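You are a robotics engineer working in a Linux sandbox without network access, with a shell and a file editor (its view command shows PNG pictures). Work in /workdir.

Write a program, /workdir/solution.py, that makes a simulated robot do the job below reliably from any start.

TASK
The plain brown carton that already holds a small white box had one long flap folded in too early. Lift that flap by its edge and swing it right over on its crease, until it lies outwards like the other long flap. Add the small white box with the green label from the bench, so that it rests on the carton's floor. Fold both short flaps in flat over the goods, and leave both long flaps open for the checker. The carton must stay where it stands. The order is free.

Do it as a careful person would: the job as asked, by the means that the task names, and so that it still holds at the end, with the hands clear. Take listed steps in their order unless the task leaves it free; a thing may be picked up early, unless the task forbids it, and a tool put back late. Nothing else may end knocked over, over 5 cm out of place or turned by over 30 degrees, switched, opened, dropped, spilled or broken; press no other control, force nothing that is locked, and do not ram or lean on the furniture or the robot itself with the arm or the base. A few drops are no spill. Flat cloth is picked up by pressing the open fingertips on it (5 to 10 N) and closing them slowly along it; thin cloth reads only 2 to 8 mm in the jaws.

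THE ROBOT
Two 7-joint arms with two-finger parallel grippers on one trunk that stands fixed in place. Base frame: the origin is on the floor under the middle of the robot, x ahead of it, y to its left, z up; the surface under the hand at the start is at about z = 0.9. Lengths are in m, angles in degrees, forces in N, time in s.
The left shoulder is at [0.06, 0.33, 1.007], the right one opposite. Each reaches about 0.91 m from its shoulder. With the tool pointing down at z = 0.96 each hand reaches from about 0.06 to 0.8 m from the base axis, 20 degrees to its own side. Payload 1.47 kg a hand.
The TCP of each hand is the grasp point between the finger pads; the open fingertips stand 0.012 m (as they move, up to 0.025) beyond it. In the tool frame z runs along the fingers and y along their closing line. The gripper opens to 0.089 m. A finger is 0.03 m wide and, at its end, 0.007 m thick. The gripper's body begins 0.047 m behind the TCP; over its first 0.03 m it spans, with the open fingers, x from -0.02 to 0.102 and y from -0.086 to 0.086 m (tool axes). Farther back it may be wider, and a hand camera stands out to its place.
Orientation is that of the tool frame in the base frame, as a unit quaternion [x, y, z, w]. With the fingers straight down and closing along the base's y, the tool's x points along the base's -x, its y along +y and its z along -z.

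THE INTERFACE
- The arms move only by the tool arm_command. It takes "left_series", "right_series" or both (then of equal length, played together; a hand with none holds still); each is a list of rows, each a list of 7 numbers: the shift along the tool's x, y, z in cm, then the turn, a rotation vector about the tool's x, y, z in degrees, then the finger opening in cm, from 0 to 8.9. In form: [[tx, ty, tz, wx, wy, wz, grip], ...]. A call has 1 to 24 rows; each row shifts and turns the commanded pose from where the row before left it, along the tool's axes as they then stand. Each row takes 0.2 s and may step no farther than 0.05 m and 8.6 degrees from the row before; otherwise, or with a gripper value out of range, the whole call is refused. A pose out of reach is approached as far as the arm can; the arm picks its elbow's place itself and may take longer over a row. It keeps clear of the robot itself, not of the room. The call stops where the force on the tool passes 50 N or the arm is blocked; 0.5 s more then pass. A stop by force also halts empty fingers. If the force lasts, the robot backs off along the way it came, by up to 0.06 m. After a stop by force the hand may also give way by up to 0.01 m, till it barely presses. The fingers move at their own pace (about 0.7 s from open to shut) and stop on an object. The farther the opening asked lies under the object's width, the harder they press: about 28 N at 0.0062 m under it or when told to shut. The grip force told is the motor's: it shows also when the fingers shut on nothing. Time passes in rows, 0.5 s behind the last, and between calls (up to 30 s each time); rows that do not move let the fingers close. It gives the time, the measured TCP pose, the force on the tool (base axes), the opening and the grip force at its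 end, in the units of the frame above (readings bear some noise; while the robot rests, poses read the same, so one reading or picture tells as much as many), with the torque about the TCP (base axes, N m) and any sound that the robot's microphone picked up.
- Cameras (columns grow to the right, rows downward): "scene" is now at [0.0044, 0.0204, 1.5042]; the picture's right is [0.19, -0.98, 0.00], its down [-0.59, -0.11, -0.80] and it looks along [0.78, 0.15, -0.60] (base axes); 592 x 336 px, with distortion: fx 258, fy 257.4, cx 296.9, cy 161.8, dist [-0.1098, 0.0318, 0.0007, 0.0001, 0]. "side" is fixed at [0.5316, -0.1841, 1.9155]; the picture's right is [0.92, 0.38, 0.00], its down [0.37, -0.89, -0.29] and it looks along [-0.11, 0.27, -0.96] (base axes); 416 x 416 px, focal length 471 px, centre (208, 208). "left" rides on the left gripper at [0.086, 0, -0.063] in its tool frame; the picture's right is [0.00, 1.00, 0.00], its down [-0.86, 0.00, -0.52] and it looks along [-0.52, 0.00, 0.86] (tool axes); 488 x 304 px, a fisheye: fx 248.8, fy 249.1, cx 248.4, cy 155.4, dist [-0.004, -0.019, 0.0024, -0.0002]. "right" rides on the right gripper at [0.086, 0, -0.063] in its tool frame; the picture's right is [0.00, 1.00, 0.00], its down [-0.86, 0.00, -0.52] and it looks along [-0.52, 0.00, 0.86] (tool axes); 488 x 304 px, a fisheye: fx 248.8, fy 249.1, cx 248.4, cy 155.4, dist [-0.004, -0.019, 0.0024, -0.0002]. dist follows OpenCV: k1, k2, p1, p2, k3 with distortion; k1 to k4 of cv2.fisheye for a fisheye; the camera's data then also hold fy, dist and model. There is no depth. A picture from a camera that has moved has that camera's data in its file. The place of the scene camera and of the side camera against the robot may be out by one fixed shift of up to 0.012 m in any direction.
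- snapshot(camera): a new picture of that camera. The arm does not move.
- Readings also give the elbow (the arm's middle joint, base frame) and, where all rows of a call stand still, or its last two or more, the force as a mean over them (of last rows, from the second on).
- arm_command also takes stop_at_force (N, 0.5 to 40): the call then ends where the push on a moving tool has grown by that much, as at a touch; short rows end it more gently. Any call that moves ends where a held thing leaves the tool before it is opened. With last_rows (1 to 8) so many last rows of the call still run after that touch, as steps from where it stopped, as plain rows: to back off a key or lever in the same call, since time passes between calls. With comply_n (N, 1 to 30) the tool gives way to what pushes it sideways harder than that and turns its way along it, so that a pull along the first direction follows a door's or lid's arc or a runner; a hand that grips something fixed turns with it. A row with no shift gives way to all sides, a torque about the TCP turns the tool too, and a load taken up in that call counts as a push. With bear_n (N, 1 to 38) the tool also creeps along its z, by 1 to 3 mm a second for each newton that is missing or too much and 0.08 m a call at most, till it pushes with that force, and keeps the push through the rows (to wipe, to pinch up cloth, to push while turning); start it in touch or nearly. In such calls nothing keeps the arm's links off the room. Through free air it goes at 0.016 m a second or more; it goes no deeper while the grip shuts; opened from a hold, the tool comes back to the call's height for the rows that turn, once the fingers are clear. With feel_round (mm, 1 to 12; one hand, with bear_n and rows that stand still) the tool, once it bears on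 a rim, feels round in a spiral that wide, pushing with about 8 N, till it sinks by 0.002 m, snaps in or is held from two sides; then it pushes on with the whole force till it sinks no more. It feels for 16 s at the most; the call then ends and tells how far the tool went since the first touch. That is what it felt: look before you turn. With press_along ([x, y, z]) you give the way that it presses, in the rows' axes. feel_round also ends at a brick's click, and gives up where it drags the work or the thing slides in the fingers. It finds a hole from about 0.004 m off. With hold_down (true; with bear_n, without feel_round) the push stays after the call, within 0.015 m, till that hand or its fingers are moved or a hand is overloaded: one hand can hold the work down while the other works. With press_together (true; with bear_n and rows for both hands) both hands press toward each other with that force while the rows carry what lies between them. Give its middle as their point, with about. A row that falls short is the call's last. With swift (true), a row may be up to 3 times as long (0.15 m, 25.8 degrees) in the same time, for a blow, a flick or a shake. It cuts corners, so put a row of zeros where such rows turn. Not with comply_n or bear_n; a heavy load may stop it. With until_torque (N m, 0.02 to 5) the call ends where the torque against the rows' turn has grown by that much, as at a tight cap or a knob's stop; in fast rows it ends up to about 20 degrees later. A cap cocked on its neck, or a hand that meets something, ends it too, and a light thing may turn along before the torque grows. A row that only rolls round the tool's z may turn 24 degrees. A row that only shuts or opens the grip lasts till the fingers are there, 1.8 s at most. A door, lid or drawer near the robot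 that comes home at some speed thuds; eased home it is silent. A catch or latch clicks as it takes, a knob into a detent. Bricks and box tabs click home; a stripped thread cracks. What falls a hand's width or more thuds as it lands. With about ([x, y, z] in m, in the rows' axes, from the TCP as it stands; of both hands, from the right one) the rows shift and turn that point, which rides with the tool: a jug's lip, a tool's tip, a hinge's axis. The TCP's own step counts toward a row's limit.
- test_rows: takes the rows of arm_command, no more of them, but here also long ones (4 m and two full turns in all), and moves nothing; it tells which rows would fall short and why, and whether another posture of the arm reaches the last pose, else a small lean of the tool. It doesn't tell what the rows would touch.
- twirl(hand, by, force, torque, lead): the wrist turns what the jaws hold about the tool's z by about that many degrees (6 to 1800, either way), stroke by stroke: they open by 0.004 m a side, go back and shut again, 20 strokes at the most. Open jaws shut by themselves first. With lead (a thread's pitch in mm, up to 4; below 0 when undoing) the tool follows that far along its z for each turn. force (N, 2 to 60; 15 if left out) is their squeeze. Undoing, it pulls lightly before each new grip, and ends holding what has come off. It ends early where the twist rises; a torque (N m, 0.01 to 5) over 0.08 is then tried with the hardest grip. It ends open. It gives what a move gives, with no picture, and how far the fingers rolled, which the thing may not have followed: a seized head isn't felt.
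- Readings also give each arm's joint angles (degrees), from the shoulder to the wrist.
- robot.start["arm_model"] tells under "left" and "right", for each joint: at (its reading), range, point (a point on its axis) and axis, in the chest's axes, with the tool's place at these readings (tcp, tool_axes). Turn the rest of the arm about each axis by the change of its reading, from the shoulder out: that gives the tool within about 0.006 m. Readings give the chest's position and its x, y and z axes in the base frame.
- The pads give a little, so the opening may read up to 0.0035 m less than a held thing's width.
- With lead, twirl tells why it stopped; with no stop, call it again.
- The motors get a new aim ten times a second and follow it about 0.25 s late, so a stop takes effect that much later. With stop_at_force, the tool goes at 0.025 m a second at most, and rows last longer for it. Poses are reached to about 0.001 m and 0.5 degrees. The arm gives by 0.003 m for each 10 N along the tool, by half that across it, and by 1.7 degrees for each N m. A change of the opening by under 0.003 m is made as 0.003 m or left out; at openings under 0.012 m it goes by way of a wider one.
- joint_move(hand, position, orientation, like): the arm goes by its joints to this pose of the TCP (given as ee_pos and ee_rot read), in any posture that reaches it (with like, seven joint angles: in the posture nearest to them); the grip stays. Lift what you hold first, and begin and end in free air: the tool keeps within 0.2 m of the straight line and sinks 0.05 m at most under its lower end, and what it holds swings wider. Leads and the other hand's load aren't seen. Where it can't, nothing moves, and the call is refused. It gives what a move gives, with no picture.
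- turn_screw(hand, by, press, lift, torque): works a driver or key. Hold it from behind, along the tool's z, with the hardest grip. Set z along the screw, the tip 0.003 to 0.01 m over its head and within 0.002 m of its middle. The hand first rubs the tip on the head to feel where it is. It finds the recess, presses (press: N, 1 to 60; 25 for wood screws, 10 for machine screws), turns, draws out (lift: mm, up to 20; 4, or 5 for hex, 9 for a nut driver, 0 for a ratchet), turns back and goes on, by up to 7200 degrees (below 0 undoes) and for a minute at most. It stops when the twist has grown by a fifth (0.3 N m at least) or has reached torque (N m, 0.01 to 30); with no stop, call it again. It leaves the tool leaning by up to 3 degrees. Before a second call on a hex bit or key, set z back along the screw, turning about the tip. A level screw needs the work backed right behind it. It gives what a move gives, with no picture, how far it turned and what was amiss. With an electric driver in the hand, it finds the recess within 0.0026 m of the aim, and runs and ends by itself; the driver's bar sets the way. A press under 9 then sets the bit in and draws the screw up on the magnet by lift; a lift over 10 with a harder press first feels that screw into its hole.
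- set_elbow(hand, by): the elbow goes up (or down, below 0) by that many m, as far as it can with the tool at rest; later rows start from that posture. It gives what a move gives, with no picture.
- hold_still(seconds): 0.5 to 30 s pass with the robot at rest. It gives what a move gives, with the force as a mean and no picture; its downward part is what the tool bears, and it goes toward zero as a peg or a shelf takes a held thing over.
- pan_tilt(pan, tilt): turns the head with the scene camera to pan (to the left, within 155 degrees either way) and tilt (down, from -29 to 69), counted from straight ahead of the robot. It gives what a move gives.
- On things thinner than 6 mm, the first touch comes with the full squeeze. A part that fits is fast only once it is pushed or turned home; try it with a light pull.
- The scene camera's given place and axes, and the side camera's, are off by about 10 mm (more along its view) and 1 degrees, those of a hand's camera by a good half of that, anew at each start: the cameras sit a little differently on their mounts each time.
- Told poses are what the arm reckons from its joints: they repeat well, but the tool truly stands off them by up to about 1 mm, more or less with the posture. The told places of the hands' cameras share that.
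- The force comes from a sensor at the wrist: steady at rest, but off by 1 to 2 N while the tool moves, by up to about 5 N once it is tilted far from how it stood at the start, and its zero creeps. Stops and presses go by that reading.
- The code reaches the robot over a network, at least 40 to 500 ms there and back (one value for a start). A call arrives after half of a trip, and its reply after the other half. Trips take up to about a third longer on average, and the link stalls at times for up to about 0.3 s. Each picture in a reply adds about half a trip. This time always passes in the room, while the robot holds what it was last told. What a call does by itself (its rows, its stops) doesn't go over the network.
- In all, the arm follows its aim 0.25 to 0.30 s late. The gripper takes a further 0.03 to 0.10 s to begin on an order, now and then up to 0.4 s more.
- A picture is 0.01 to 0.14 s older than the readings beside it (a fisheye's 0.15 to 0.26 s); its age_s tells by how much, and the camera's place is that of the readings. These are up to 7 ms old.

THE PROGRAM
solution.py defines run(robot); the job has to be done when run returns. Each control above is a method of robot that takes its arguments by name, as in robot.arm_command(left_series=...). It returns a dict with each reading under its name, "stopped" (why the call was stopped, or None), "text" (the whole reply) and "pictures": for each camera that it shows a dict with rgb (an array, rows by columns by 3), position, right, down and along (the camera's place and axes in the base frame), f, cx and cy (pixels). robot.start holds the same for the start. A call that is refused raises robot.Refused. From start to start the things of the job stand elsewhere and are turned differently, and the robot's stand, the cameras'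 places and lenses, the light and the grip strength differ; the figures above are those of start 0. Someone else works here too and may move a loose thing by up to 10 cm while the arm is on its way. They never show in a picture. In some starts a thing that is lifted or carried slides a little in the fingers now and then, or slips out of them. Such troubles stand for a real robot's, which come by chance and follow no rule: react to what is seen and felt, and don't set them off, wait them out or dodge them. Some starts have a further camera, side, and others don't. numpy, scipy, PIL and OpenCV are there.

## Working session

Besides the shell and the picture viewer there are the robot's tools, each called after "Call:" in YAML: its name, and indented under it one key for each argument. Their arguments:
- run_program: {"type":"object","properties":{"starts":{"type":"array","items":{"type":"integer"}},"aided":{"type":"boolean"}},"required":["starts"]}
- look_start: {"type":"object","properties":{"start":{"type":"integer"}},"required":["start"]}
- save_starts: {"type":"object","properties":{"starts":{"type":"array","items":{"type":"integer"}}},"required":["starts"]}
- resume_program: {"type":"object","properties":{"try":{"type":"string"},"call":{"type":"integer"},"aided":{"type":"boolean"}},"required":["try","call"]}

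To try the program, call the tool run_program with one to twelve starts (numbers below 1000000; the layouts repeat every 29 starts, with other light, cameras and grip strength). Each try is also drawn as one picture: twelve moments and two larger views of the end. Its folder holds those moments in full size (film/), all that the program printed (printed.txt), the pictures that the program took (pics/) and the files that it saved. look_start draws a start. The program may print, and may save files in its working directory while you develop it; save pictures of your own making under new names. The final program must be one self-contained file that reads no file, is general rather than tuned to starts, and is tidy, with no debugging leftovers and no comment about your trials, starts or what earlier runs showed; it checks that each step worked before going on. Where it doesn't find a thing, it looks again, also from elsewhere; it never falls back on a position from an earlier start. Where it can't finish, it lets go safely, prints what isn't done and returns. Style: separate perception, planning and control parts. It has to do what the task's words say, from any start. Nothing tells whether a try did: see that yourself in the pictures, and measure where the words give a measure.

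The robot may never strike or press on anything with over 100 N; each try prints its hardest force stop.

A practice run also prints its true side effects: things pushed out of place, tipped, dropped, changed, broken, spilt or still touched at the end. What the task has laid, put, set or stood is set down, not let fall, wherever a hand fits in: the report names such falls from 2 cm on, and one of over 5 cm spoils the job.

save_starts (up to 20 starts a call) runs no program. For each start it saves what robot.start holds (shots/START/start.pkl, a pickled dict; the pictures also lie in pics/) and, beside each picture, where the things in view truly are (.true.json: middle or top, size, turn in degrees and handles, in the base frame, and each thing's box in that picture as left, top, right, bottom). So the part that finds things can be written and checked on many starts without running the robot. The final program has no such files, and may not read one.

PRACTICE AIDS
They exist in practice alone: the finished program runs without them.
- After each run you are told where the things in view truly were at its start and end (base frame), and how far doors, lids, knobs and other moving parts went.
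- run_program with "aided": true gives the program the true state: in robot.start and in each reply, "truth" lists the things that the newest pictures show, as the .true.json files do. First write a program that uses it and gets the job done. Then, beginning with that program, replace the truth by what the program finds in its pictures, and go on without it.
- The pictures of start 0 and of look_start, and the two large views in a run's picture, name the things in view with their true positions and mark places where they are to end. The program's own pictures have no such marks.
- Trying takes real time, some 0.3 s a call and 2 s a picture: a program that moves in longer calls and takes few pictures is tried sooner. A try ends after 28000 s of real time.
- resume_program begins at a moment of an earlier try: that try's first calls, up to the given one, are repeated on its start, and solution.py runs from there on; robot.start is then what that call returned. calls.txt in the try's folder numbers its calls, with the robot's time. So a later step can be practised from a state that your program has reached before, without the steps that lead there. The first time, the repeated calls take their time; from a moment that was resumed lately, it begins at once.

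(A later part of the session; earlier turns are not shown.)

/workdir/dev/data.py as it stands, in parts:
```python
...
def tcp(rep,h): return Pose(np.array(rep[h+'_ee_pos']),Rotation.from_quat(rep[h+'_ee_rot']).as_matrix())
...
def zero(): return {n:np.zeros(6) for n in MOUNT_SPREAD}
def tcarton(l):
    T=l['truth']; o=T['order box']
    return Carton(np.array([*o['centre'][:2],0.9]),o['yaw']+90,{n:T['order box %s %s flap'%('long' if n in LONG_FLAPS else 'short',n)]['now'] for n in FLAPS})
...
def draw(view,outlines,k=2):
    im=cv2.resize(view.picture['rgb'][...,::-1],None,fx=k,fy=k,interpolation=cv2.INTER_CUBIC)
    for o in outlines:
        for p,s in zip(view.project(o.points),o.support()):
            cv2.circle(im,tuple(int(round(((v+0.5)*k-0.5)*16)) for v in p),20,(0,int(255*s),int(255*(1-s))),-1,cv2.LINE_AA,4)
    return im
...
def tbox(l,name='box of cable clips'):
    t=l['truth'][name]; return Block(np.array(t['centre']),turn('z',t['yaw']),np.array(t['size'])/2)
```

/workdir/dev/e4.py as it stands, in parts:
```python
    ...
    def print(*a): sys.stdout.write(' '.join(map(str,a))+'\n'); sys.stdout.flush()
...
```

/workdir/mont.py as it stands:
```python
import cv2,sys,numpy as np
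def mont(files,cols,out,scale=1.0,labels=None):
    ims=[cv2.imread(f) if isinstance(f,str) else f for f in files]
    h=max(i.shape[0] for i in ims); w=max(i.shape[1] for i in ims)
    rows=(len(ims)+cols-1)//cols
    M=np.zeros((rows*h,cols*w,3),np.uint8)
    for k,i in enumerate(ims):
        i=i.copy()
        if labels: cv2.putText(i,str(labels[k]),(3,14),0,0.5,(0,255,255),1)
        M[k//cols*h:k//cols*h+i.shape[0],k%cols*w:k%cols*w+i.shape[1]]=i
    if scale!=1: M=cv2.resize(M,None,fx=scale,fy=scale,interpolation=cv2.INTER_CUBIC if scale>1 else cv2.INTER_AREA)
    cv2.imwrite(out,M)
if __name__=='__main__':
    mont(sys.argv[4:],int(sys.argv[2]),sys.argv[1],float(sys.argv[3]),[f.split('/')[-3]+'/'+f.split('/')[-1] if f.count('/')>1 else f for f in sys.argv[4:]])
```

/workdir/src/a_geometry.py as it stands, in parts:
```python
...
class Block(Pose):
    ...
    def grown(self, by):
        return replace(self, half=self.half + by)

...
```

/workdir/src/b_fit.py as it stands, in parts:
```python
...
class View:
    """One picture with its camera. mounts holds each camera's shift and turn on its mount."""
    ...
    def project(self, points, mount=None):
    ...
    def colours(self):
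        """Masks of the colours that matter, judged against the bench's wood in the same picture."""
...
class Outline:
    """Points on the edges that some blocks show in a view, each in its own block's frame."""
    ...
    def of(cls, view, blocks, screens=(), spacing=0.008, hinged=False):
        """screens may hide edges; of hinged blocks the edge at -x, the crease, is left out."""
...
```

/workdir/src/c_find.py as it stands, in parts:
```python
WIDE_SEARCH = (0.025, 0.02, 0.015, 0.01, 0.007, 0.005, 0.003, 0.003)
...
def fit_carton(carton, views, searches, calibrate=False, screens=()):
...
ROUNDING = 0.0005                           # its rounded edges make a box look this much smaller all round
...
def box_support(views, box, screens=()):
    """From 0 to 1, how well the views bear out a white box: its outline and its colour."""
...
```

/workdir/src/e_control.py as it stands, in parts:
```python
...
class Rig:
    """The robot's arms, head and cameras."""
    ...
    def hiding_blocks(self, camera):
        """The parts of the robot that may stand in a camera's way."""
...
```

```bash
cd /workdir && cut -c1-230 runs/008_start22/out.txt | head -90; cat dev/data.py
```

```text
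  #9 carton_support -> 0.909 (0.0s)
  #9 carton_support -> 0.511 (0.0s)
  #9 carton_support -> 0.905 (0.0s)
  #9 carton_support -> 0.508 (0.0s)
#9 find_carton -> [0.909, Carton([0.6294, -0.0352] -0.2 [181.2, 21.1, 125.2, 125.0])] (2.2s)
fit_carton Carton([0.6304, -0.0294] 0.0 [181.2, 21.1, 124.7, 125.0])
#23 carton_support -> 0.923 (0.0s)
#23 t36 > swing back 180.500
  #23 plan_stroke -> Stroke(right P([0.574, -0.029, 1.056] y-180 z[0.71, 0.0, -0.71])) (0.0s)
#31 t56 > check_carton
  #44 read_flaps -> Carton([0.6304, -0.0294] 0.0 [181.2, 180.0, 124.7, 125.0]) (2.8s)
  fit_carton Carton([0.6306, -0.0295] -0.1 [181.5, 180.0, 124.9, 125.0])
  #44 carton_support -> 0.905 (0.0s)
#44 find_boxes -> [[0.836, Box([0.6316, -0.0892, 0.934] y91 tilt0 h60)], [0.836, Box([0.6316, -0.0892, 0.934] y91 tilt0 h60)], [0.829, Box([0.6317, -0.0893, 0.934] y90 tilt0 h60)]] (0.5s)  TRUE [0.499, 0.203, 0.925] y76.0 tilt0
#44 t72 > seek_box
  #44 find_boxes -> [[0.883, Box([0.4996, 0.2025, 0.925] y76 tilt0 h50)], [0.883, Box([0.4996, 0.2025, 0.925] y76 tilt0 h50)], [0.883, Box([0.4996, 0.2025, 0.925] y76 tilt0 h50)]..21] (5.6s)  TRUE [0.499, 0.203, 0.925] y76.0 tilt0
  #44 t72 > inspect [0.5, 0.203, 0.925]
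    #51 find_boxes -> [[0.820, Box([0.4994, 0.2033, 0.925] y76 tilt0 h50)], [0.820, Box([0.4994, 0.2033, 0.925] y76 tilt0 h50)], [0.820, Box([0.4994, 0.2033, 0.925] y76 tilt0 h50)]..20] (1.3s)  TRUE [0.499, 0.203, 0.925] y76.0 til
  #51 plan_carry -> [P([0.499, 0.203, 0.952] y76 z[0.0, 0.0, -1.0]), P([0.492, 0.22, 0.952] y76 z[0.0, 0.0, -1.0]), P([0.492, 0.22, 0.959] y76 z[0.0, 0.0, -1.0])..4] (0.0s)
  #51 plan_carry -> [P([0.499, 0.203, 0.952] y-104 z[0.0, 0.0, -1.0]), P([0.499, 0.203, 0.959] y-104 z[0.0, 0.0, -1.0]), P([0.492, 0.22, 0.959] y-104 z[0.0, 0.0, -1.0])..4] (0.0s)
#51 plan_move -> Move(right Grip([-0.0052, 0.0, 0.0262] z[-0.21, 0.0, -0.98] o0.089 c3.0) P([0.499, 0.203, 0.952] y-104 z[0.05, 0.2, -0.98]) relay=None) (8.3s)
#51 t93 > take_box Move(right Grip([-0.0052, 0.0, 0.0262] z[-0.21, 0.0, -0.98] o0.089 c3.0) P([0.499, 0.203, 0.952] y-104 z[0.05, 0.2, -0.98]) relay=None)
  #57 track_box -> [0.952, Box([0.4998, 0.2027, 0.925] y-104 tilt0 h50)] (0.0s)  TRUE [0.499, 0.203, 0.925] y76.0 tilt0
  #60 track_box -> [0.231, Box([0.5047, 0.1708, 0.925] y-106 tilt0 h50)] (0.3s)  TRUE [0.495, 0.138, 0.925] y75.0 tilt0
  !! take_box: the box was moved
#61 t126 > let_go
#61 t126 > seek_box
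  #61 t126 > inspect [0.499, 0.203, 0.925]
    #69 find_boxes -> [[0.917, Box([0.4953, 0.138, 0.925] y75 tilt0 h50)], [0.917, Box([0.4953, 0.138, 0.925] y75 tilt0 h50)], [0.558, Box([0.4921, 0.1266, 0.925] y75 tilt0 h50)]..20] (1.4s)  TRUE [0.495, 0.138, 0.925] y75.0 tilt0
  #69 plan_carry -> [P([0.495, 0.136, 0.952] y-105 z[-0.11, -0.39, -0.91]), P([0.486, 0.154, 0.952] y-105 z[-0.11, -0.39, -0.91]), P([0.486, 0.154, 0.959] y-105 z[-0.11, -0.39, -0.91])..6] (0.1s)
#69 plan_move -> Move(left Grip([-0.0102, -0.0, 0.0166] z[-0.41, 0.0, -0.91] o0.089 c2.0) P([0.495, 0.136, 0.944] y75 z[-0.11, -0.39, -0.91]) relay=None) (13.3s)
#69 t142 > take_box Move(left Grip([-0.0102, -0.0, 0.0166] z[-0.41, 0.0, -0.91] o0.089 c2.0) P([0.495, 0.136, 0.944] y75 z[-0.11, -0.39, -0.91]) relay=None)
  #72 track_box -> [0.990, Box([0.4954, 0.1376, 0.925] y75 tilt0 h50)] (0.0s)  TRUE [0.495, 0.138, 0.925] y75.0 tilt0
  #75 track_box -> [0.978, Box([0.4952, 0.1376, 0.925] y75 tilt0 h50)] (0.1s)  TRUE [0.495, 0.138, 0.925] y75.0 tilt0
  #78 track_box -> [0.824, Box([0.4952, 0.1368, 0.925] y74 tilt0 h50)] (0.0s)  TRUE [0.495, 0.138, 0.925] y75.0 tilt0
#80 t175 > put_box Grip([-0.0094, -0.0002, 0.0169] z[-0.41, -0.01, -0.91] o0.089 c2.0) Packing None
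    #82 track_box -> [0.454, Box([0.4956, 0.1387, 0.9358] y75 tilt2 h50)] (0.6s)  TRUE [0.495, 0.138, 0.936] y75.0 tilt0
  #82 check_hold -> Grip([-0.0094, -0.0002, 0.0169] z[-0.41, -0.01, -0.91] o0.089 c2.0) (0.6s)  TRUE [0.495, 0.138, 0.936] y75.0 tilt0
  #82 plan_carry -> None (0.5s)
  !! put_box: there is no way for the box as it is held
#82 t176 > let_go
      #83 STOP left stopped in row 8 (left hand): the force on the tool changed by as much [0.4947, 0.1352, 0.9439] [-0.6, 0.4, 0.5] 0.064 []
  #83 follow -> False (0.0s)P([0.495, 0.135, 0.944] y74 z[-0.1, -0.39, -0.92]) wanted P([0.494, 0.136, 0.94] y74 z[-0.1, -0.39, -0.92])
#85 t184 > seek_box
  #85 t184 > inspect [0.495, 0.137, 0.936]
    #91 find_boxes -> [[0.833, Box([0.4954, 0.1361, 0.925] y75 tilt0 h50)], [0.832, Box([0.4954, 0.1361, 0.925] y75 tilt0 h50)], [0.572, Box([0.489, 0.1371, 0.9325] y74 tilt0 h65)]..19] (1.3s)  TRUE [0.495, 0.137, 0.925] y75.0 til
  #91 plan_carry -> [P([0.495, 0.134, 0.952] y-105 z[-0.11, -0.39, -0.91]), P([0.486, 0.153, 0.952] y-105 z[-0.11, -0.39, -0.91]), P([0.486, 0.153, 0.959] y-105 z[-0.11, -0.39, -0.91])..6] (0.1s)
#91 plan_move -> Move(left Grip([-0.0102, -0.0, 0.0166] z[-0.41, 0.0, -0.91] o0.089 c2.0) P([0.495, 0.134, 0.944] y75 z[-0.11, -0.39, -0.91]) relay=None) (11.9s)
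#91 t190 > take_box Move(left Grip([-0.0102, -0.0, 0.0166] z[-0.41, 0.0, -0.91] o0.089 c2.0) P([0.495, 0.134, 0.944] y75 z[-0.11, -0.39, -0.91]) relay=None)
  #95 track_box -> [0.976, Box([0.496, 0.1375, 0.925] y75 tilt0 h50)] (0.0s)  TRUE [0.495, 0.137, 0.925] y75.0 tilt0
  #98 track_box -> [0.986, Box([0.4955, 0.1372, 0.925] y75 tilt0 h50)] (0.0s)  TRUE [0.495, 0.137, 0.925] y75.0 tilt0
  #101 track_box -> [0.843, Box([0.4955, 0.1362, 0.925] y74 tilt0 h50)] (0.1s)  TRUE [0.495, 0.137, 0.925] y75.0 tilt0
#103 t224 > put_box Grip([-0.0093, -0.0002, 0.017] z[-0.41, -0.0, -0.91] o0.089 c2.0) Packing None
    #105 track_box -> [0.421, Box([0.4959, 0.1367, 0.9365] y74 tilt3 h50)] (0.6s)  TRUE [0.495, 0.137, 0.937] y75.0 tilt0
  #105 check_hold -> Grip([-0.0093, -0.0002, 0.017] z[-0.41, -0.0, -0.91] o0.089 c2.0) (0.6s)  TRUE [0.495, 0.137, 0.937] y75.0 tilt0
  #105 plan_carry -> None (0.6s)
  !! put_box: there is no way for the box as it is held
#105 t226 > let_go
      #106 STOP left stopped in row 9 (left hand): the force on the tool changed by as much [0.4959, 0.1346, 0.9452] [-0.4, -0.1, 0.8] 0.064 []
  #106 follow -> False (0.0s)P([0.496, 0.135, 0.945] y75 z[-0.11, -0.39, -0.91]) wanted P([0.495, 0.135, 0.939] y75 z[-0.11, -0.39, -0.91])
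#108 t233 > seek_box
  #108 t233 > inspect [0.496, 0.136, 0.938]
    #114 find_boxes -> [[0.779, Box([0.496, 0.135, 0.925] y75 tilt0 h50)], [0.580, Box([0.4899, 0.1365, 0.9325] y75 tilt0 h65)], [0.468, Box([0.4913, 0.1174, 0.925] y74 tilt0 h50)]..19] (0.7s)  TRUE [0.496, 0.136, 0.925] y75.0 til
    #114 track_box -> [0.823, Box([0.4966, 0.1372, 0.9254] y75 tilt3 h50)] (0.0s)  TRUE [0.496, 0.136, 0.925] y75.0 tilt0
    #114 track_box -> [0.707, Box([0.4923, 0.1369, 0.9184] y75 tilt8 h65)] (1.0s)  TRUE [0.496, 0.136, 0.925] y75.0 tilt0
    #114 track_box -> [0.856, Box([0.4945, 0.136, 0.9278] y75 tilt6 h50)] (1.0s)  TRUE [0.496, 0.136, 0.925] y75.0 tilt0
  #114 plan_carry -> [P([0.495, 0.133, 0.952] y-105 z[-0.11, -0.39, -0.91]), P([0.486, 0.152, 0.952] y-105 z[-0.11, -0.39, -0.91]), P([0.486, 0.152, 0.959] y-105 z[-0.11, -0.39, -0.91])..6] (0.0s)
#114 plan_move -> Move(left Grip([-0.0102, -0.0, 0.0166] z[-0.41, 0.0, -0.91] o0.089 c2.0) P([0.495, 0.133, 0.944] y75 z[-0.11, -0.39, -0.91]) relay=None) (9.1s)
#114 t240 > take_box Move(left Grip([-0.0102, -0.0, 0.0166] z[-0.41, 0.0, -0.91] o0.089 c2.0) P([0.495, 0.133, 0.944] y75 z[-0.11, -0.39, -0.91]) relay=None)
  #118 track_box -> [0.985, Box([0.497, 0.1366, 0.925] y75 tilt0 h50)] (0.0s)  TRUE [0.496, 0.136, 0.925] y75.0 tilt0
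  #121 track_box -> [0.974, Box([0.4966, 0.1362, 0.925] y75 tilt0 h50)] (0.0s)  TRUE [0.496, 0.136, 0.925] y75.0 tilt0
  #124 track_box -> [0.815, Box([0.4964, 0.1356, 0.925] y74 tilt0 h50)] (0.0s)  TRUE [0.496, 0.136, 0.925] y75.0 tilt0
#126 t272 > put_box Grip([-0.0095, 0.0001, 0.0168] z[-0.41, -0.01, -0.91] o0.089 c2.0) Packing None
    #128 track_box -> [0.361, Box([0.498, 0.1374, 0.9373] y75 tilt4 h50)] (0.4s)  TRUE [0.497, 0.136, 0.937] y75.0 tilt0
  #128 check_hold -> Grip([-0.0095, 0.0001, 0.0168] z[-0.41, -0.01, -0.91] o0.089 c2.0) (0.5s)  TRUE [0.497, 0.136, 0.937] y75.0 tilt0
  #128 plan_carry -> None (0.5s)
  !! put_box: there is no way for the box as it is held
#128 t273 > let_go
      #129 STOP left stopped in row 9 (left hand): the force on the tool changed by as much [0.4959, 0.1341, 0.9441] [-0.4, 0.1, 0.8] 0.064 []
  #129 follow -> False (0.0s)P([0.496, 0.134, 0.944] y75 z[-0.11, -0.39, -0.91]) wanted P([0.497, 0.134, 0.939] y75 z[-0.11, -0.39, -0.91])
#131 t280 > seek_box
  #131 t280 > inspect [0.497, 0.136, 0.937]
    #137 find_boxes -> [[0.812, Box([0.4961, 0.1344, 0.925] y75 tilt0 h50)], [0.811, Box([0.4961, 0.1344, 0.925] y75 tilt0 h50)], [0.591, Box([0.49, 0.1357, 0.9325] y75 tilt0 h65)]..20] (1.4s)  TRUE [0.496, 0.136, 0.925] y75.0 til
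  #137 plan_carry -> [P([0.495, 0.132, 0.952] y-105 z[-0.1, -0.39, -0.91]), P([0.486, 0.151, 0.952] y-105 z[-0.1, -0.39, -0.91]), P([0.486, 0.151, 0.959] y-105 z[-0.1, -0.39, -0.91])..6] (0.1s)
#137 plan_move -> Move(left Grip([-0.0102, -0.0, 0.0166] z[-0.41, 0.0, -0.91] o0.089 c2.0) P([0.495, 0.132, 0.944] y75 z[-0.1, -0.39, -0.91]) relay=None) (13.3s)
#137 t287 > take_box Move(left Grip([-0.0102, -0.0, 0.0166] z[-0.41, 0.0, -0.91] o0.089 c2.0) P([0.495, 0.132, 0.944] y75 z[-0.1, -0.39, -0.91]) relay=None)
  #141 track_box -> [0.985, Box([0.4969, 0.1356, 0.925] y76 tilt0 h50)] (0.1s)  TRUE [0.496, 0.136, 0.925] y75.0 tilt0
  #144 track_box -> [0.983, Box([0.4966, 0.1355, 0.925] y76 tilt0 h50)] (0.1s)  TRUE [0.496, 0.136, 0.925] y75.0 tilt0
  #147 track_box -> [0.806, Box([0.4981, 0.1421, 0.925] y74 tilt0 h50)] (0.3s)  TRUE [0.496, 0.136, 0.925] y75.0 tilt0
#149 t323 > put_box Grip([-0.0163, 0.0001, 0.0138] z[-0.41, -0.01, -0.91] o0.089 c2.0) Packing None
import sys,pickle,glob,time,os
sys.path+=['/workdir','/workdir/dev']
exec(''.join(open(f).read() for f in sorted(glob.glob('/workdir/src/*.py'))),globals())
from mont import mont
np.set_printoptions(precision=3,suppress=True,linewidth=200)
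def logs(pat='runs/006_start*'):
    for d in sorted(glob.glob('/workdir/'+pat),key=lambda d:(d.split('start')[0],int(d.split('start')[1]))):
        if os.path.exists(d+'/log.pkl'): yield d.split('/')[-1],pickle.load(open(d+'/log.pkl','rb'))
def tcp(rep,h): return Pose(np.array(rep[h+'_ee_pos']),Rotation.from_quat(rep[h+'_ee_rot']).as_matrix())
def mkview(l,mounts,g=0.008):
    c=l['cam']; f=[]
    if c!='scene': f=[tcp(l['rep'],c).carry(b).grown(g) for b in finger_blocks(l['rep'][c+'_width'])]
    return View(c,l["pic"],mounts,f)
def zero(): return {n:np.zeros(6) for n in MOUNT_SPREAD}
def tcarton(l):
    T=l['truth']; o=T['order box']
    return Carton(np.array([*o['centre'][:2],0.9]),o['yaw']+90,{n:T['order box %s %s flap'%('long' if n in LONG_FLAPS else 'short',n)]['now'] for n in FLAPS})
def pick(L,tag,cam): return [l for l in L if l['tag']==tag and l['cam']==cam]
def draw(view,outlines,k=2):
    im=cv2.resize(view.picture['rgb'][...,::-1],None,fx=k,fy=k,interpolation=cv2.INTER_CUBIC)
    for o in outlines:
        for p,s in zip(view.project(o.points),o.support()):
            cv2.circle(im,tuple(int(round(((v+0.5)*k-0.5)*16)) for v in p),20,(0,int(255*s),int(255*(1-s))),-1,cv2.LINE_AA,4)
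    return im
import json
def shots(rng=range(40)):
    for s in rng:
        d=pickle.load(open(f'/workdir/shots/{s}/start.pkl','rb')); th={}
        for f in glob.glob(f'/workdir/shots/{s}/pics/*.true.json'):
            for t in json.load(open(f))['things']: th[t['name']]=t
        yield s,[dict(tag='start',cam=c,pic=d['pictures'][c],rep=d,truth=th) for c in('scene','left','right')]
def tbox(l,name='box of cable clips'):
    t=l['truth'][name]; return Block(np.array(t['centre']),turn('z',t['yaw']),np.array(t['size'])/2)
```

```bash
cd /workdir && cat >> dev/data.py <<'EOF'

class Replay:
    """A log of the dev wrapper."""
    def __init__(s, run):
        s.log = pickle.load(open(f'/workdir/runs/{run}/log.pkl', 'rb')); s.mounts = zero()
        s.rig = Rig(type('R', (), dict(start=s.log[0][2]))()); s.rig.mounts = s.mounts
    def snaps(s, a=0, b=10**9): return [i for i, l in enumerate(s.log) if l[0] == 'snapshot' and a <= i <= b]
    def readings(s, i):
        while 'left_ee_pos' not in s.log[i][2]: i -= 1
        return s.log[i][2]
    def tool(s, i, side): return tcp(s.readings(i), side)
    def view(s, i):
        cam = s.log[i][1]['camera']; s.rig.readings = s.readings(i)
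        return View(cam, s.log[i][2]['pictures'][cam], s.mounts, s.rig.hiding_blocks(cam))
    def truth(s, i):
        T = {}
        for l in s.log[:i + 1]:
            for t in l[2].get('truth') or []: T[t['name']] = t
        return T
    def box(s, i, name='box of cable clips'): return tbox(dict(truth=s.truth(i)), name)
    def carton(s, i): return tcarton(dict(truth=s.truth(i)))
    def calibrate(s):
        ids = s.snaps(0, 24); views = [s.view(i) for i in ids]
        c = fit_carton(s.carton(ids[-1]), views, WIDE_SEARCH, calibrate=True); s.first = views
        return c
EOF
cat > dev/t20.py <<'EOF'
from data import *
ims=[]
for run,ids in (('008_start10',(57,60,76)),('008_start22',(78,82,147))):
    R=Replay(run); R.calibrate()
    for i in ids:
        v=R.view(i); b=R.box(i)
        if run.endswith('22') and i==82: pass
        o=Outline.of(v,[b.grown(-ROUNDING)],[],0.005)
        print(run,i,box_support([v],b.grown(-ROUNDING)),len(o.points))
        ims.append(draw(v,[o],1.3))
cv2.imwrite('v/a.png',np.vstack([np.hstack(ims[:3]),np.hstack(ims[3:])]))
EOF
cd dev && cd .. && PYTHONPATH=dev timeout 300 python3 -u dev/t20.py
```

```text
Traceback (most recent call last):
  File "/workdir/dev/t20.py", line 1, in <module>
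    from data import *
  File "/workdir/dev/data.py", line 3, in <module>
    exec(''.join(open(f).read() for f in sorted(glob.glob('/workdir/src/*.py'))),globals())
    ~~~~^^^^^^^^^^^^^^^^^^^^^^^^^^^^^^^^^^^^^^^^^^^^^^^^^^^^^^^^^^^^^^^^^^^^^^^^^^^^^^^^^^^
  File "<string>", line 11, in <module>
ModuleNotFoundError: No module named 'cv2'
```

View /workdir/v/a.png

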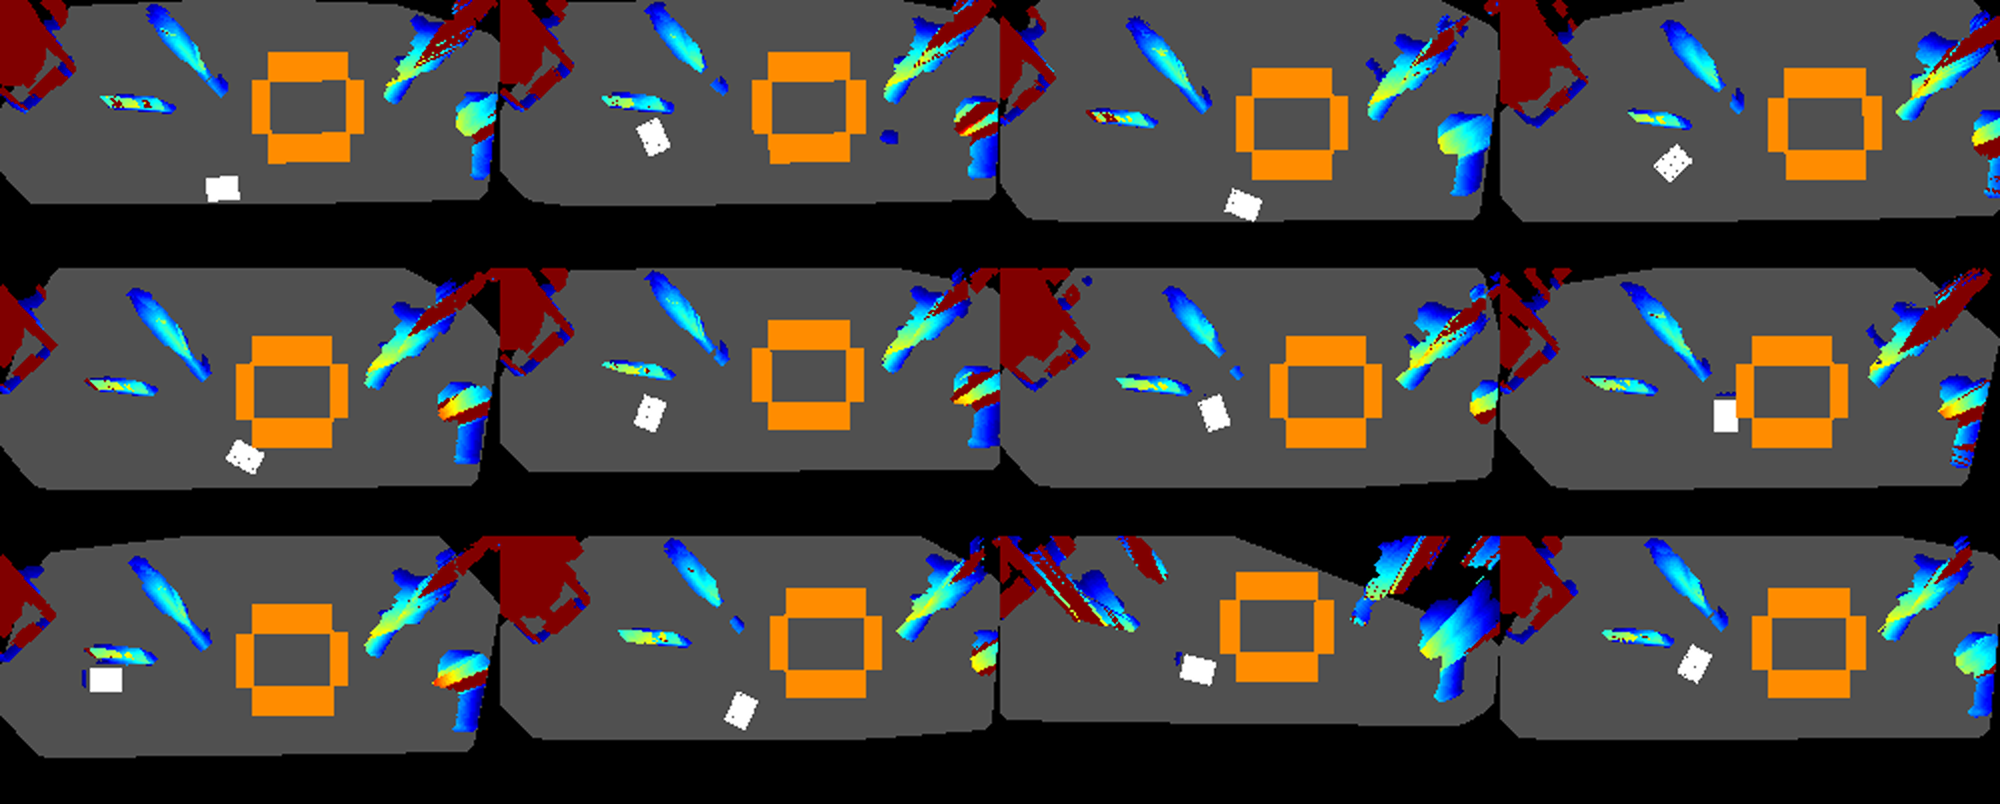

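```bash
cd /workdir && timeout 300 python3 -u dev/t20.py
```

```text
008_start10 57 0.8238837679311016 76
008_start10 60 0.48120956585032615 52
008_start10 76 0.5258568074431248 52
008_start22 78 0.45033913296535355 58
008_start22 82 0.37829166190058305 38
008_start22 147 0.3557650119969341 58
```

View /workdir/v/a.png

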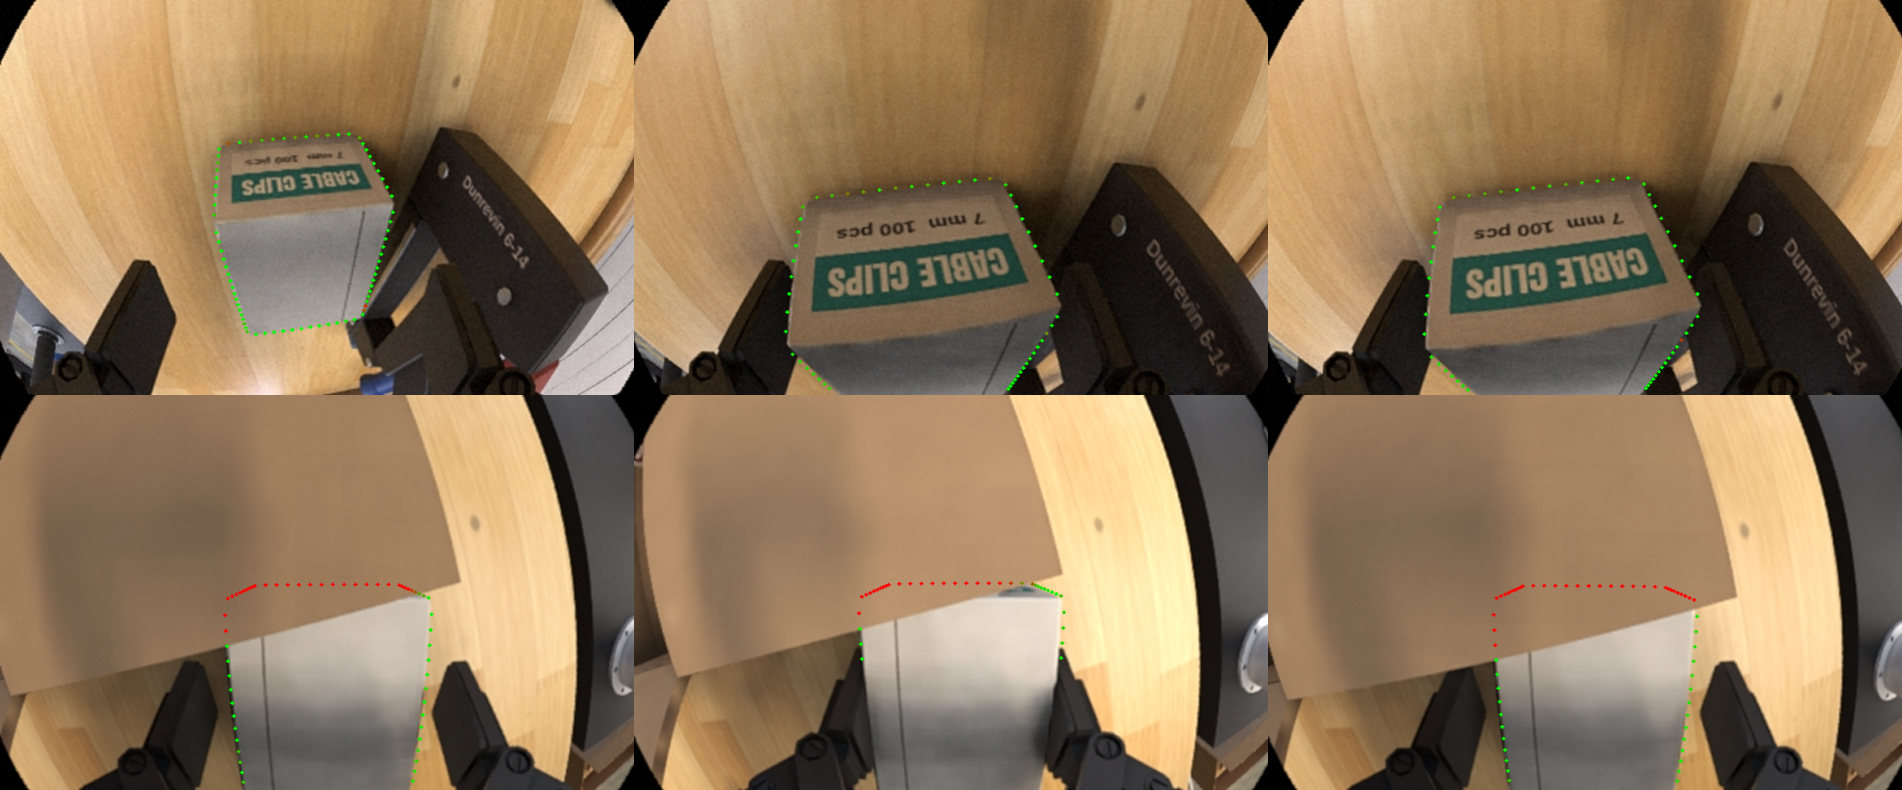

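```bash
cd /workdir && cat > dev/t21.py <<'EOF'
from data import *
for run in ('008_start0','008_start4','008_start5','008_start9'):
    R=Replay(run); n=len(R.log); print(run)
    for i in range(n-32,n-8):
        name,kw,rep=R.log[i]
        if name!='arm_command': continue
        side='left' if 'left_series' in kw else 'right'
        if rep[side+'_width']>0.01 or rep[side+'_ee_pos'][2]>1.1: continue
        snd=[l for l in rep['text'].split('\n') if 'sound' in l.lower() or 'heard' in l.lower()]
        print('  ',i,side,len(kw[side+'_series']),kw.get('stop_at_force'),rep[side+'_ee_pos'],rep[side+'_force'],(rep['stopped'] or '')[:40],snd)
    print('  ',_ if 0 else {k:round(v,1) for k,v in R.carton(n-1).angles.items()},R.carton(n-1).place,{k:round(v,1) for k,v in R.carton(n-35).angles.items()},R.carton(n-35).place)
EOF
timeout 300 python3 -u dev/t21.py; grep -n "swing\|Stroke" runs/008_start0/out.txt | cut -c1-200; sed -n '/take_box/,$p' runs/008_start9/out.txt | cut -c1-220 | head -30
```

```text
008_start0
   88 left 13 4.5 [0.5294, 0.1089, 1.086] [-0.1, -0.1, -0.1]  []
   89 left 19 None [0.5283, -0.0129, 1.0398] [0.0, 0.2, 0.2]  []
   90 left 8 4.5 [0.5293, -0.0191, 1.0318] [0.1, 0.1, -0.2]  []
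   91 left 3 None [0.5292, -0.0186, 1.0712] [0.0, 0.0, -0.5]  []
   94 right 13 4.5 [0.5295, -0.2673, 1.0863] [0.0, -0.7, -0.5]  []
   95 right 19 None [0.5297, -0.1472, 1.041] [0.3, -0.5, -0.4]  ['heard: thud']
   96 right 9 4.5 [0.5301, -0.1413, 1.0313] [0.1, -0.2, -0.3]  []
   97 right 3 None [0.5301, -0.1416, 1.0708] [-0.3, -0.3, -0.2]  []
   {'front': 184.3, 'back': 183.5, 'left': 0.1, 'right': 1.6} [ 0.53  -0.081  0.9  ] {'front': 180.7, 'back': 179.9, 'left': 125.1, 'right': 125.1} [ 0.53 -0.08  0.9 ]
008_start4
   85 right 13 4.5 [0.5294, 0.0083, 1.085] [0.0, 0.1, 0.2]  []
   86 right 19 None [0.5295, -0.1123, 1.0411] [-0.1, 0.0, 0.4]  []
   87 right 9 4.5 [0.5295, -0.1193, 1.0307] [0.3, 0.1, 0.3]  []
   88 right 3 None [0.5294, -0.1194, 1.071] [-0.2, -0.1, -0.1]  []
   90 right 13 4.5 [0.5303, -0.3678, 1.0849] [0.1, -0.3, -0.1]  []
   91 right 19 None [0.5302, -0.2471, 1.0395] [-0.2, 0.0, 0.0]  ['heard: thud']
   92 right 8 4.5 [0.5299, -0.2403, 1.0308] [-0.3, -0.1, 0.1]  []
   93 right 3 None [0.53, -0.2407, 1.0703] [0.3, 0.0, -0.1]  []
   {'front': 185.8, 'back': 184.4, 'left': 0.3, 'right': 2.2} [ 0.53 -0.18  0.9 ] {'front': 180.7, 'back': 179.8, 'left': 125.1, 'right': 125.1} [ 0.53 -0.18  0.9 ]
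008_start5
   86 left 13 4.5 [0.5305, 0.1071, 1.0846] [0.3, -0.2, -0.3]  []
   87 left 18 None [0.5307, -0.012, 1.0408] [0.3, -0.1, 0.0]  []
   88 left 9 4.5 [0.5315, -0.0198, 1.0308] [0.0, 0.1, 0.3]  []
   89 left 3 None [0.5313, -0.0198, 1.0701] [0.0, -0.2, -0.2]  []
   92 right 13 4.5 [0.5302, -0.2688, 1.0848] [-0.1, -0.1, 0.0]  []
   93 right 19 None [0.5309, -0.1461, 1.0411] [-0.4, -0.2, 0.3]  []
   94 right 8 4.5 [0.5299, -0.1408, 1.0314] [-0.2, 0.0, 0.2]  []
   95 right 3 None [0.5298, -0.141, 1.0706] [-0.1, -0.4, -0.3]  []
   {'front': 181.0, 'back': 180.5, 'left': 1.4, 'right': 2.0} [ 0.53  -0.081  0.9  ] {'front': 180.7, 'back': 180.2, 'left': 125.1, 'right': 125.1} [ 0.53 -0.08  0.9 ]
008_start9
   140 left 13 4.5 [0.53, 0.1032, 1.0853] [0.1, -0.1, -0.1]  []
   141 left 18 None [0.5296, -0.0128, 1.0406] [0.1, -0.4, -0.1]  []
   142 left 8 4.5 [0.5302, -0.0192, 1.0304] [0.3, -0.2, 0.0]  []
   143 left 3 None [0.5297, -0.0191, 1.0701] [0.4, -0.3, -0.2]  []
   146 right 13 4.5 [0.5302, -0.2663, 1.0855] [0.1, 0.1, 0.0]  []
   147 right 18 None [0.5299, -0.147, 1.0411] [0.1, -0.2, 0.1]  []
   148 right 8 4.5 [0.5294, -0.1412, 1.031] [0.2, 0.0, 0.1]  []
   149 right 3 None [0.53, -0.1413, 1.071] [0.2, 0.0, 0.0]  []
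   {'front': 182.5, 'back': 182.2, 'left': 0.2, 'right': 1.6} [ 0.53  -0.081  0.9  ] {'front': 180.7, 'back': 180.5, 'left': 125.1, 'right': 125.1} [ 0.53 -0.08  0.9 ]
8:#23 t38 > swing back 180.500
9:  #23 plan_stroke -> Stroke(right P([0.473, -0.08, 1.055] y-180 z[0.71, 0.0, -0.71])) (0.0s)
39:#84 t170 > swing left 1.500
40:  #84 plan_stroke -> Stroke(left P([0.529, 0.108, 1.135] y-180 z[0.0, 0.0, -1.0])) (0.0s)
41:#91 t194 > swing right 1.500
42:  #91 plan_stroke -> Stroke(right P([0.53, -0.267, 1.135] y-180 z[0.0, 0.0, -1.0])) (0.0s)
#51 t109 > take_box Move(left Grip([-0.0102, -0.0008, 0.0076] z[-0.4, 0.21, -0.89] o0.089 c4.0) P([0.464, 0.121, 0.936] y-177 z[0.41, -0.19, -0.89]) relay=Box([0.412, 0.188, 0.925] y-177 tilt0 h50))
  #54 track_box -> [0.896, Box([0.4573, 0.1203, 0.925] y-177 tilt0 h50)] (0.0s)  TRUE [0.458, 0.12, 0.925] y-177.0 tilt0
  #57 track_box -> [0.974, Box([0.458, 0.1195, 0.925] y-177 tilt0 h50)] (0.1s)  TRUE [0.458, 0.12, 0.925] y-177.0 tilt0
  #60 track_box -> [0.933, Box([0.4576, 0.1196, 0.925] y-177 tilt0 h50)] (0.1s)  TRUE [0.458, 0.12, 0.925] y-177.0 tilt0
#62 t143 > put_box Grip([-0.0105, -0.0009, 0.0074] z[-0.4, 0.2, -0.89] o0.089 c4.0) Packing Box([0.412, 0.188, 0.925] y-177 tilt0 h50)
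    #64 track_box -> [0.981, Box([0.4569, 0.1191, 0.9391] y-178 tilt3 h50)] (0.1s)  TRUE [0.457, 0.12, 0.937] y-178.0 tilt2
  #64 check_hold -> Grip([-0.0096, 0.0001, 0.0065] z[-0.38, 0.15, -0.91] o0.089 c4.0) (0.1s)  TRUE [0.457, 0.12, 0.937] y-178.0 tilt2
  #64 plan_carry -> [P([0.463, 0.121, 0.949] y-176 z[0.41, -0.18, -0.89]), P([0.452, 0.138, 0.949] y-176 z[0.4, -0.17, -0.9]), P([0.452, 0.138, 0.95] y-176 z[0.4, -0.17, -0.9])..6] (0.1s)
    #67 track_box -> [0.914, Box([0.4109, 0.1885, 0.933] y-177 tilt2 h50)] (0.0s)  TRUE [0.413, 0.189, 0.938] y-177.0 tilt2
  #67 check_hold -> Grip([-0.0135, -0.0012, 0.0116] z[-0.35, 0.14, -0.92] o0.089 c4.0) (0.1s)  TRUE [0.413, 0.189, 0.938] y-177.0 tilt2
  #67 plan_carry -> [P([0.419, 0.19, 0.949] y-176 z[0.38, -0.14, -0.91]), P([0.419, 0.19, 0.954] y-176 z[0.38, -0.14, -0.91]), P([0.42, 0.189, 0.954] y-176 z[0.36, -0.12, -0.92])..4] (0.0s)
      #69 STOP left stopped in row 16 (left hand): the force on the tool changed by as muc [0.4208, 0.1894, 0.9373] [0.7, 0.6, -1.6] 0.0701 []
  #69 follow -> False (0.0s)P([0.421, 0.189, 0.937] y-176 z[0.36, -0.12, -0.92]) wanted P([0.42, 0.189, 0.933] y-176 z[0.36, -0.12, -0.92])
    #71 track_box -> [0.846, Box([0.4133, 0.1884, 0.9217] y-176 tilt3 h50)] (0.1s)  TRUE [0.415, 0.189, 0.926] y-176.0 tilt1
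  #71 check_hold -> Grip([-0.0128, -0.0013, 0.0118] z[-0.31, 0.14, -0.94] o0.089 c4.0) (0.1s)  TRUE [0.415, 0.189, 0.926] y-176.0 tilt1
#71 t156 > let_go
#73 t161 > seek_box
  #73 t161 > inspect [0.413, 0.188, 0.922]
    #79 find_boxes -> [[0.886, Box([0.4144, 0.1888, 0.925] y4 tilt0 h50)], [0.884, Box([0.4144, 0.1887, 0.925] y4 tilt0 h50)], [0.884, Box([0.4144, 0.1887, 0.925] y4 tilt0 h50)]..11] (0.8s)  TRUE [0.415, 0.189, 0.925] y-
#79 plan_move -> Move(left Grip([0.0, 0.0, 0.0187] z[0.0, 0.0, -1.0] o0.089 c0.0) P([0.414, 0.189, 0.944] y-176 z[0.0, 0.0, -1.0]) relay=None) (4.3s)
#79 t169 > take_box Move(left Grip([0.0, 0.0, 0.0187] z[0.0, 0.0, -1.0] o0.089 c0.0) P([0.414, 0.189, 0.944] y-176 z[0.0, 0.0, -1.0]) relay=None)
  #83 track_box -> [0.939, Box([0.4139, 0.1884, 0.925] y-176 tilt0 h50)] (0.0s)  TRUE [0.415, 0.189, 0.925] y-177.0 tilt0
  #86 track_box -> [0.947, Box([0.4139, 0.1881, 0.925] y-177 tilt0 h50)] (0.1s)  TRUE [0.415, 0.189, 0.925] y-177.0 tilt0
  #89 track_box -> [0.922, Box([0.4139, 0.1887, 0.925] y-177 tilt0 h50)] (0.1s)  TRUE [0.415, 0.189, 0.925] y-177.0 tilt0
#91 t197 > put_box Grip([-0.0, -0.0007, 0.0187] z[0.0, 0.0, -1.0] o0.089 c0.0) Packing None
    #93 track_box -> [0.887, Box([0.4131, 0.1872, 0.9348] y-177 tilt0 h50)] (0.0s)  TRUE [0.415, 0.188, 0.937] y-176.0 tilt0
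  #93 check_hold -> Grip([-0.0005, -0.0, 0.0217] z[0.0, 0.0, -1.0] o0.089 c0.0) (0.1s)  TRUE [0.415, 0.188, 0.937] y-176.0 tilt0
  #93 plan_carry -> [P([0.414, 0.187, 0.956] y-176 z[0.0, -0.01, -1.0]), P([0.414, 0.187, 0.966] y-176 z[0.0, -0.01, -1.0]), P([0.406, 0.164, 0.966] y180 z[0.0, -0.01, -1.0])..22] (0.3s)
      #94 STOP left stopped in row 9 (left hand): the held thing left the tool; the comman [0.382, 0.096, 1.0391] [0.5, 0.2, 0.1] 0.0528 []
  #94 follow -> False (0.0s)P([0.382, 0.096, 1.039] y169 z[-0.0, -0.0, -1.0]) wanted P([0.53, -0.027, 1.074] y120 z[-0.0, -0.0, -1.0])
```

```bash
cd /workdir && cat > dev/t22.py <<'EOF'
from data import *
ims=[]
for run in ('008_start0','008_start4','008_start5','008_start9','008_start10','008_start22'):
    R=Replay(run); R.calibrate()
    ids=[i for i in R.snaps(44,56)][:2]
    for i in ids:
        v=R.view(i); b=R.box(i); c=v.project(b.place).astype(int)
        im=np.pad(v.picture['rgb'][...,::-1],((60,60),(60,60),(0,0)))[c[1]:c[1]+120,c[0]:c[0]+120]
        g=np.pad(v.colours['green'],60)[c[1]:c[1]+120,c[0]:c[0]+120]
        print(run,i,v.name,g.sum())
        ims.append(cv2.resize(im,None,fx=2.5,fy=2.5,interpolation=cv2.INTER_CUBIC))
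cv2.imwrite('v/a.png',np.vstack([np.hstack(ims[:6]),np.hstack(ims[6:12])]))
EOF
timeout 300 python3 -u dev/t22.py
```

```text
008_start0 44 right 0.0
008_start0 49 left 0.0
008_start4 44 right 32.0
008_start4 48 left 0.0
008_start5 44 right 0.0
008_start5 48 left 0.0
008_start9 44 right 0.0
008_start9 48 left 0.0
008_start10 48 left 0.0
008_start10 51 left 0.0
008_start22 44 right 0.0
008_start22 48 left 0.0Traceback (most recent call last):
  File "/workdir/dev/t22.py", line 12, in <module>
    cv2.imwrite('v/a.png',np.vstack([np.hstack(ims[:6]),np.hstack(ims[6:12])]))
                          ~~~~~~~~~^^^^^^^^^^^^^^^^^^^^^^^^^^^^^^^^^^^^^^^^^^^
    return _nx.concatenate(arrs, 0, dtype=dtype, casting=casting)
           ~~~~~~~~~~~~~~~^^^^^^^^^^^^^^^^^^^^^^^^^^^^^^^^^^^^^^^
ValueError: all the input array dimensions except for the concatenation axis must match exactly, but along dimension 1, the array at index 0 has size 1790 and the array at index 1 has size 1800
```

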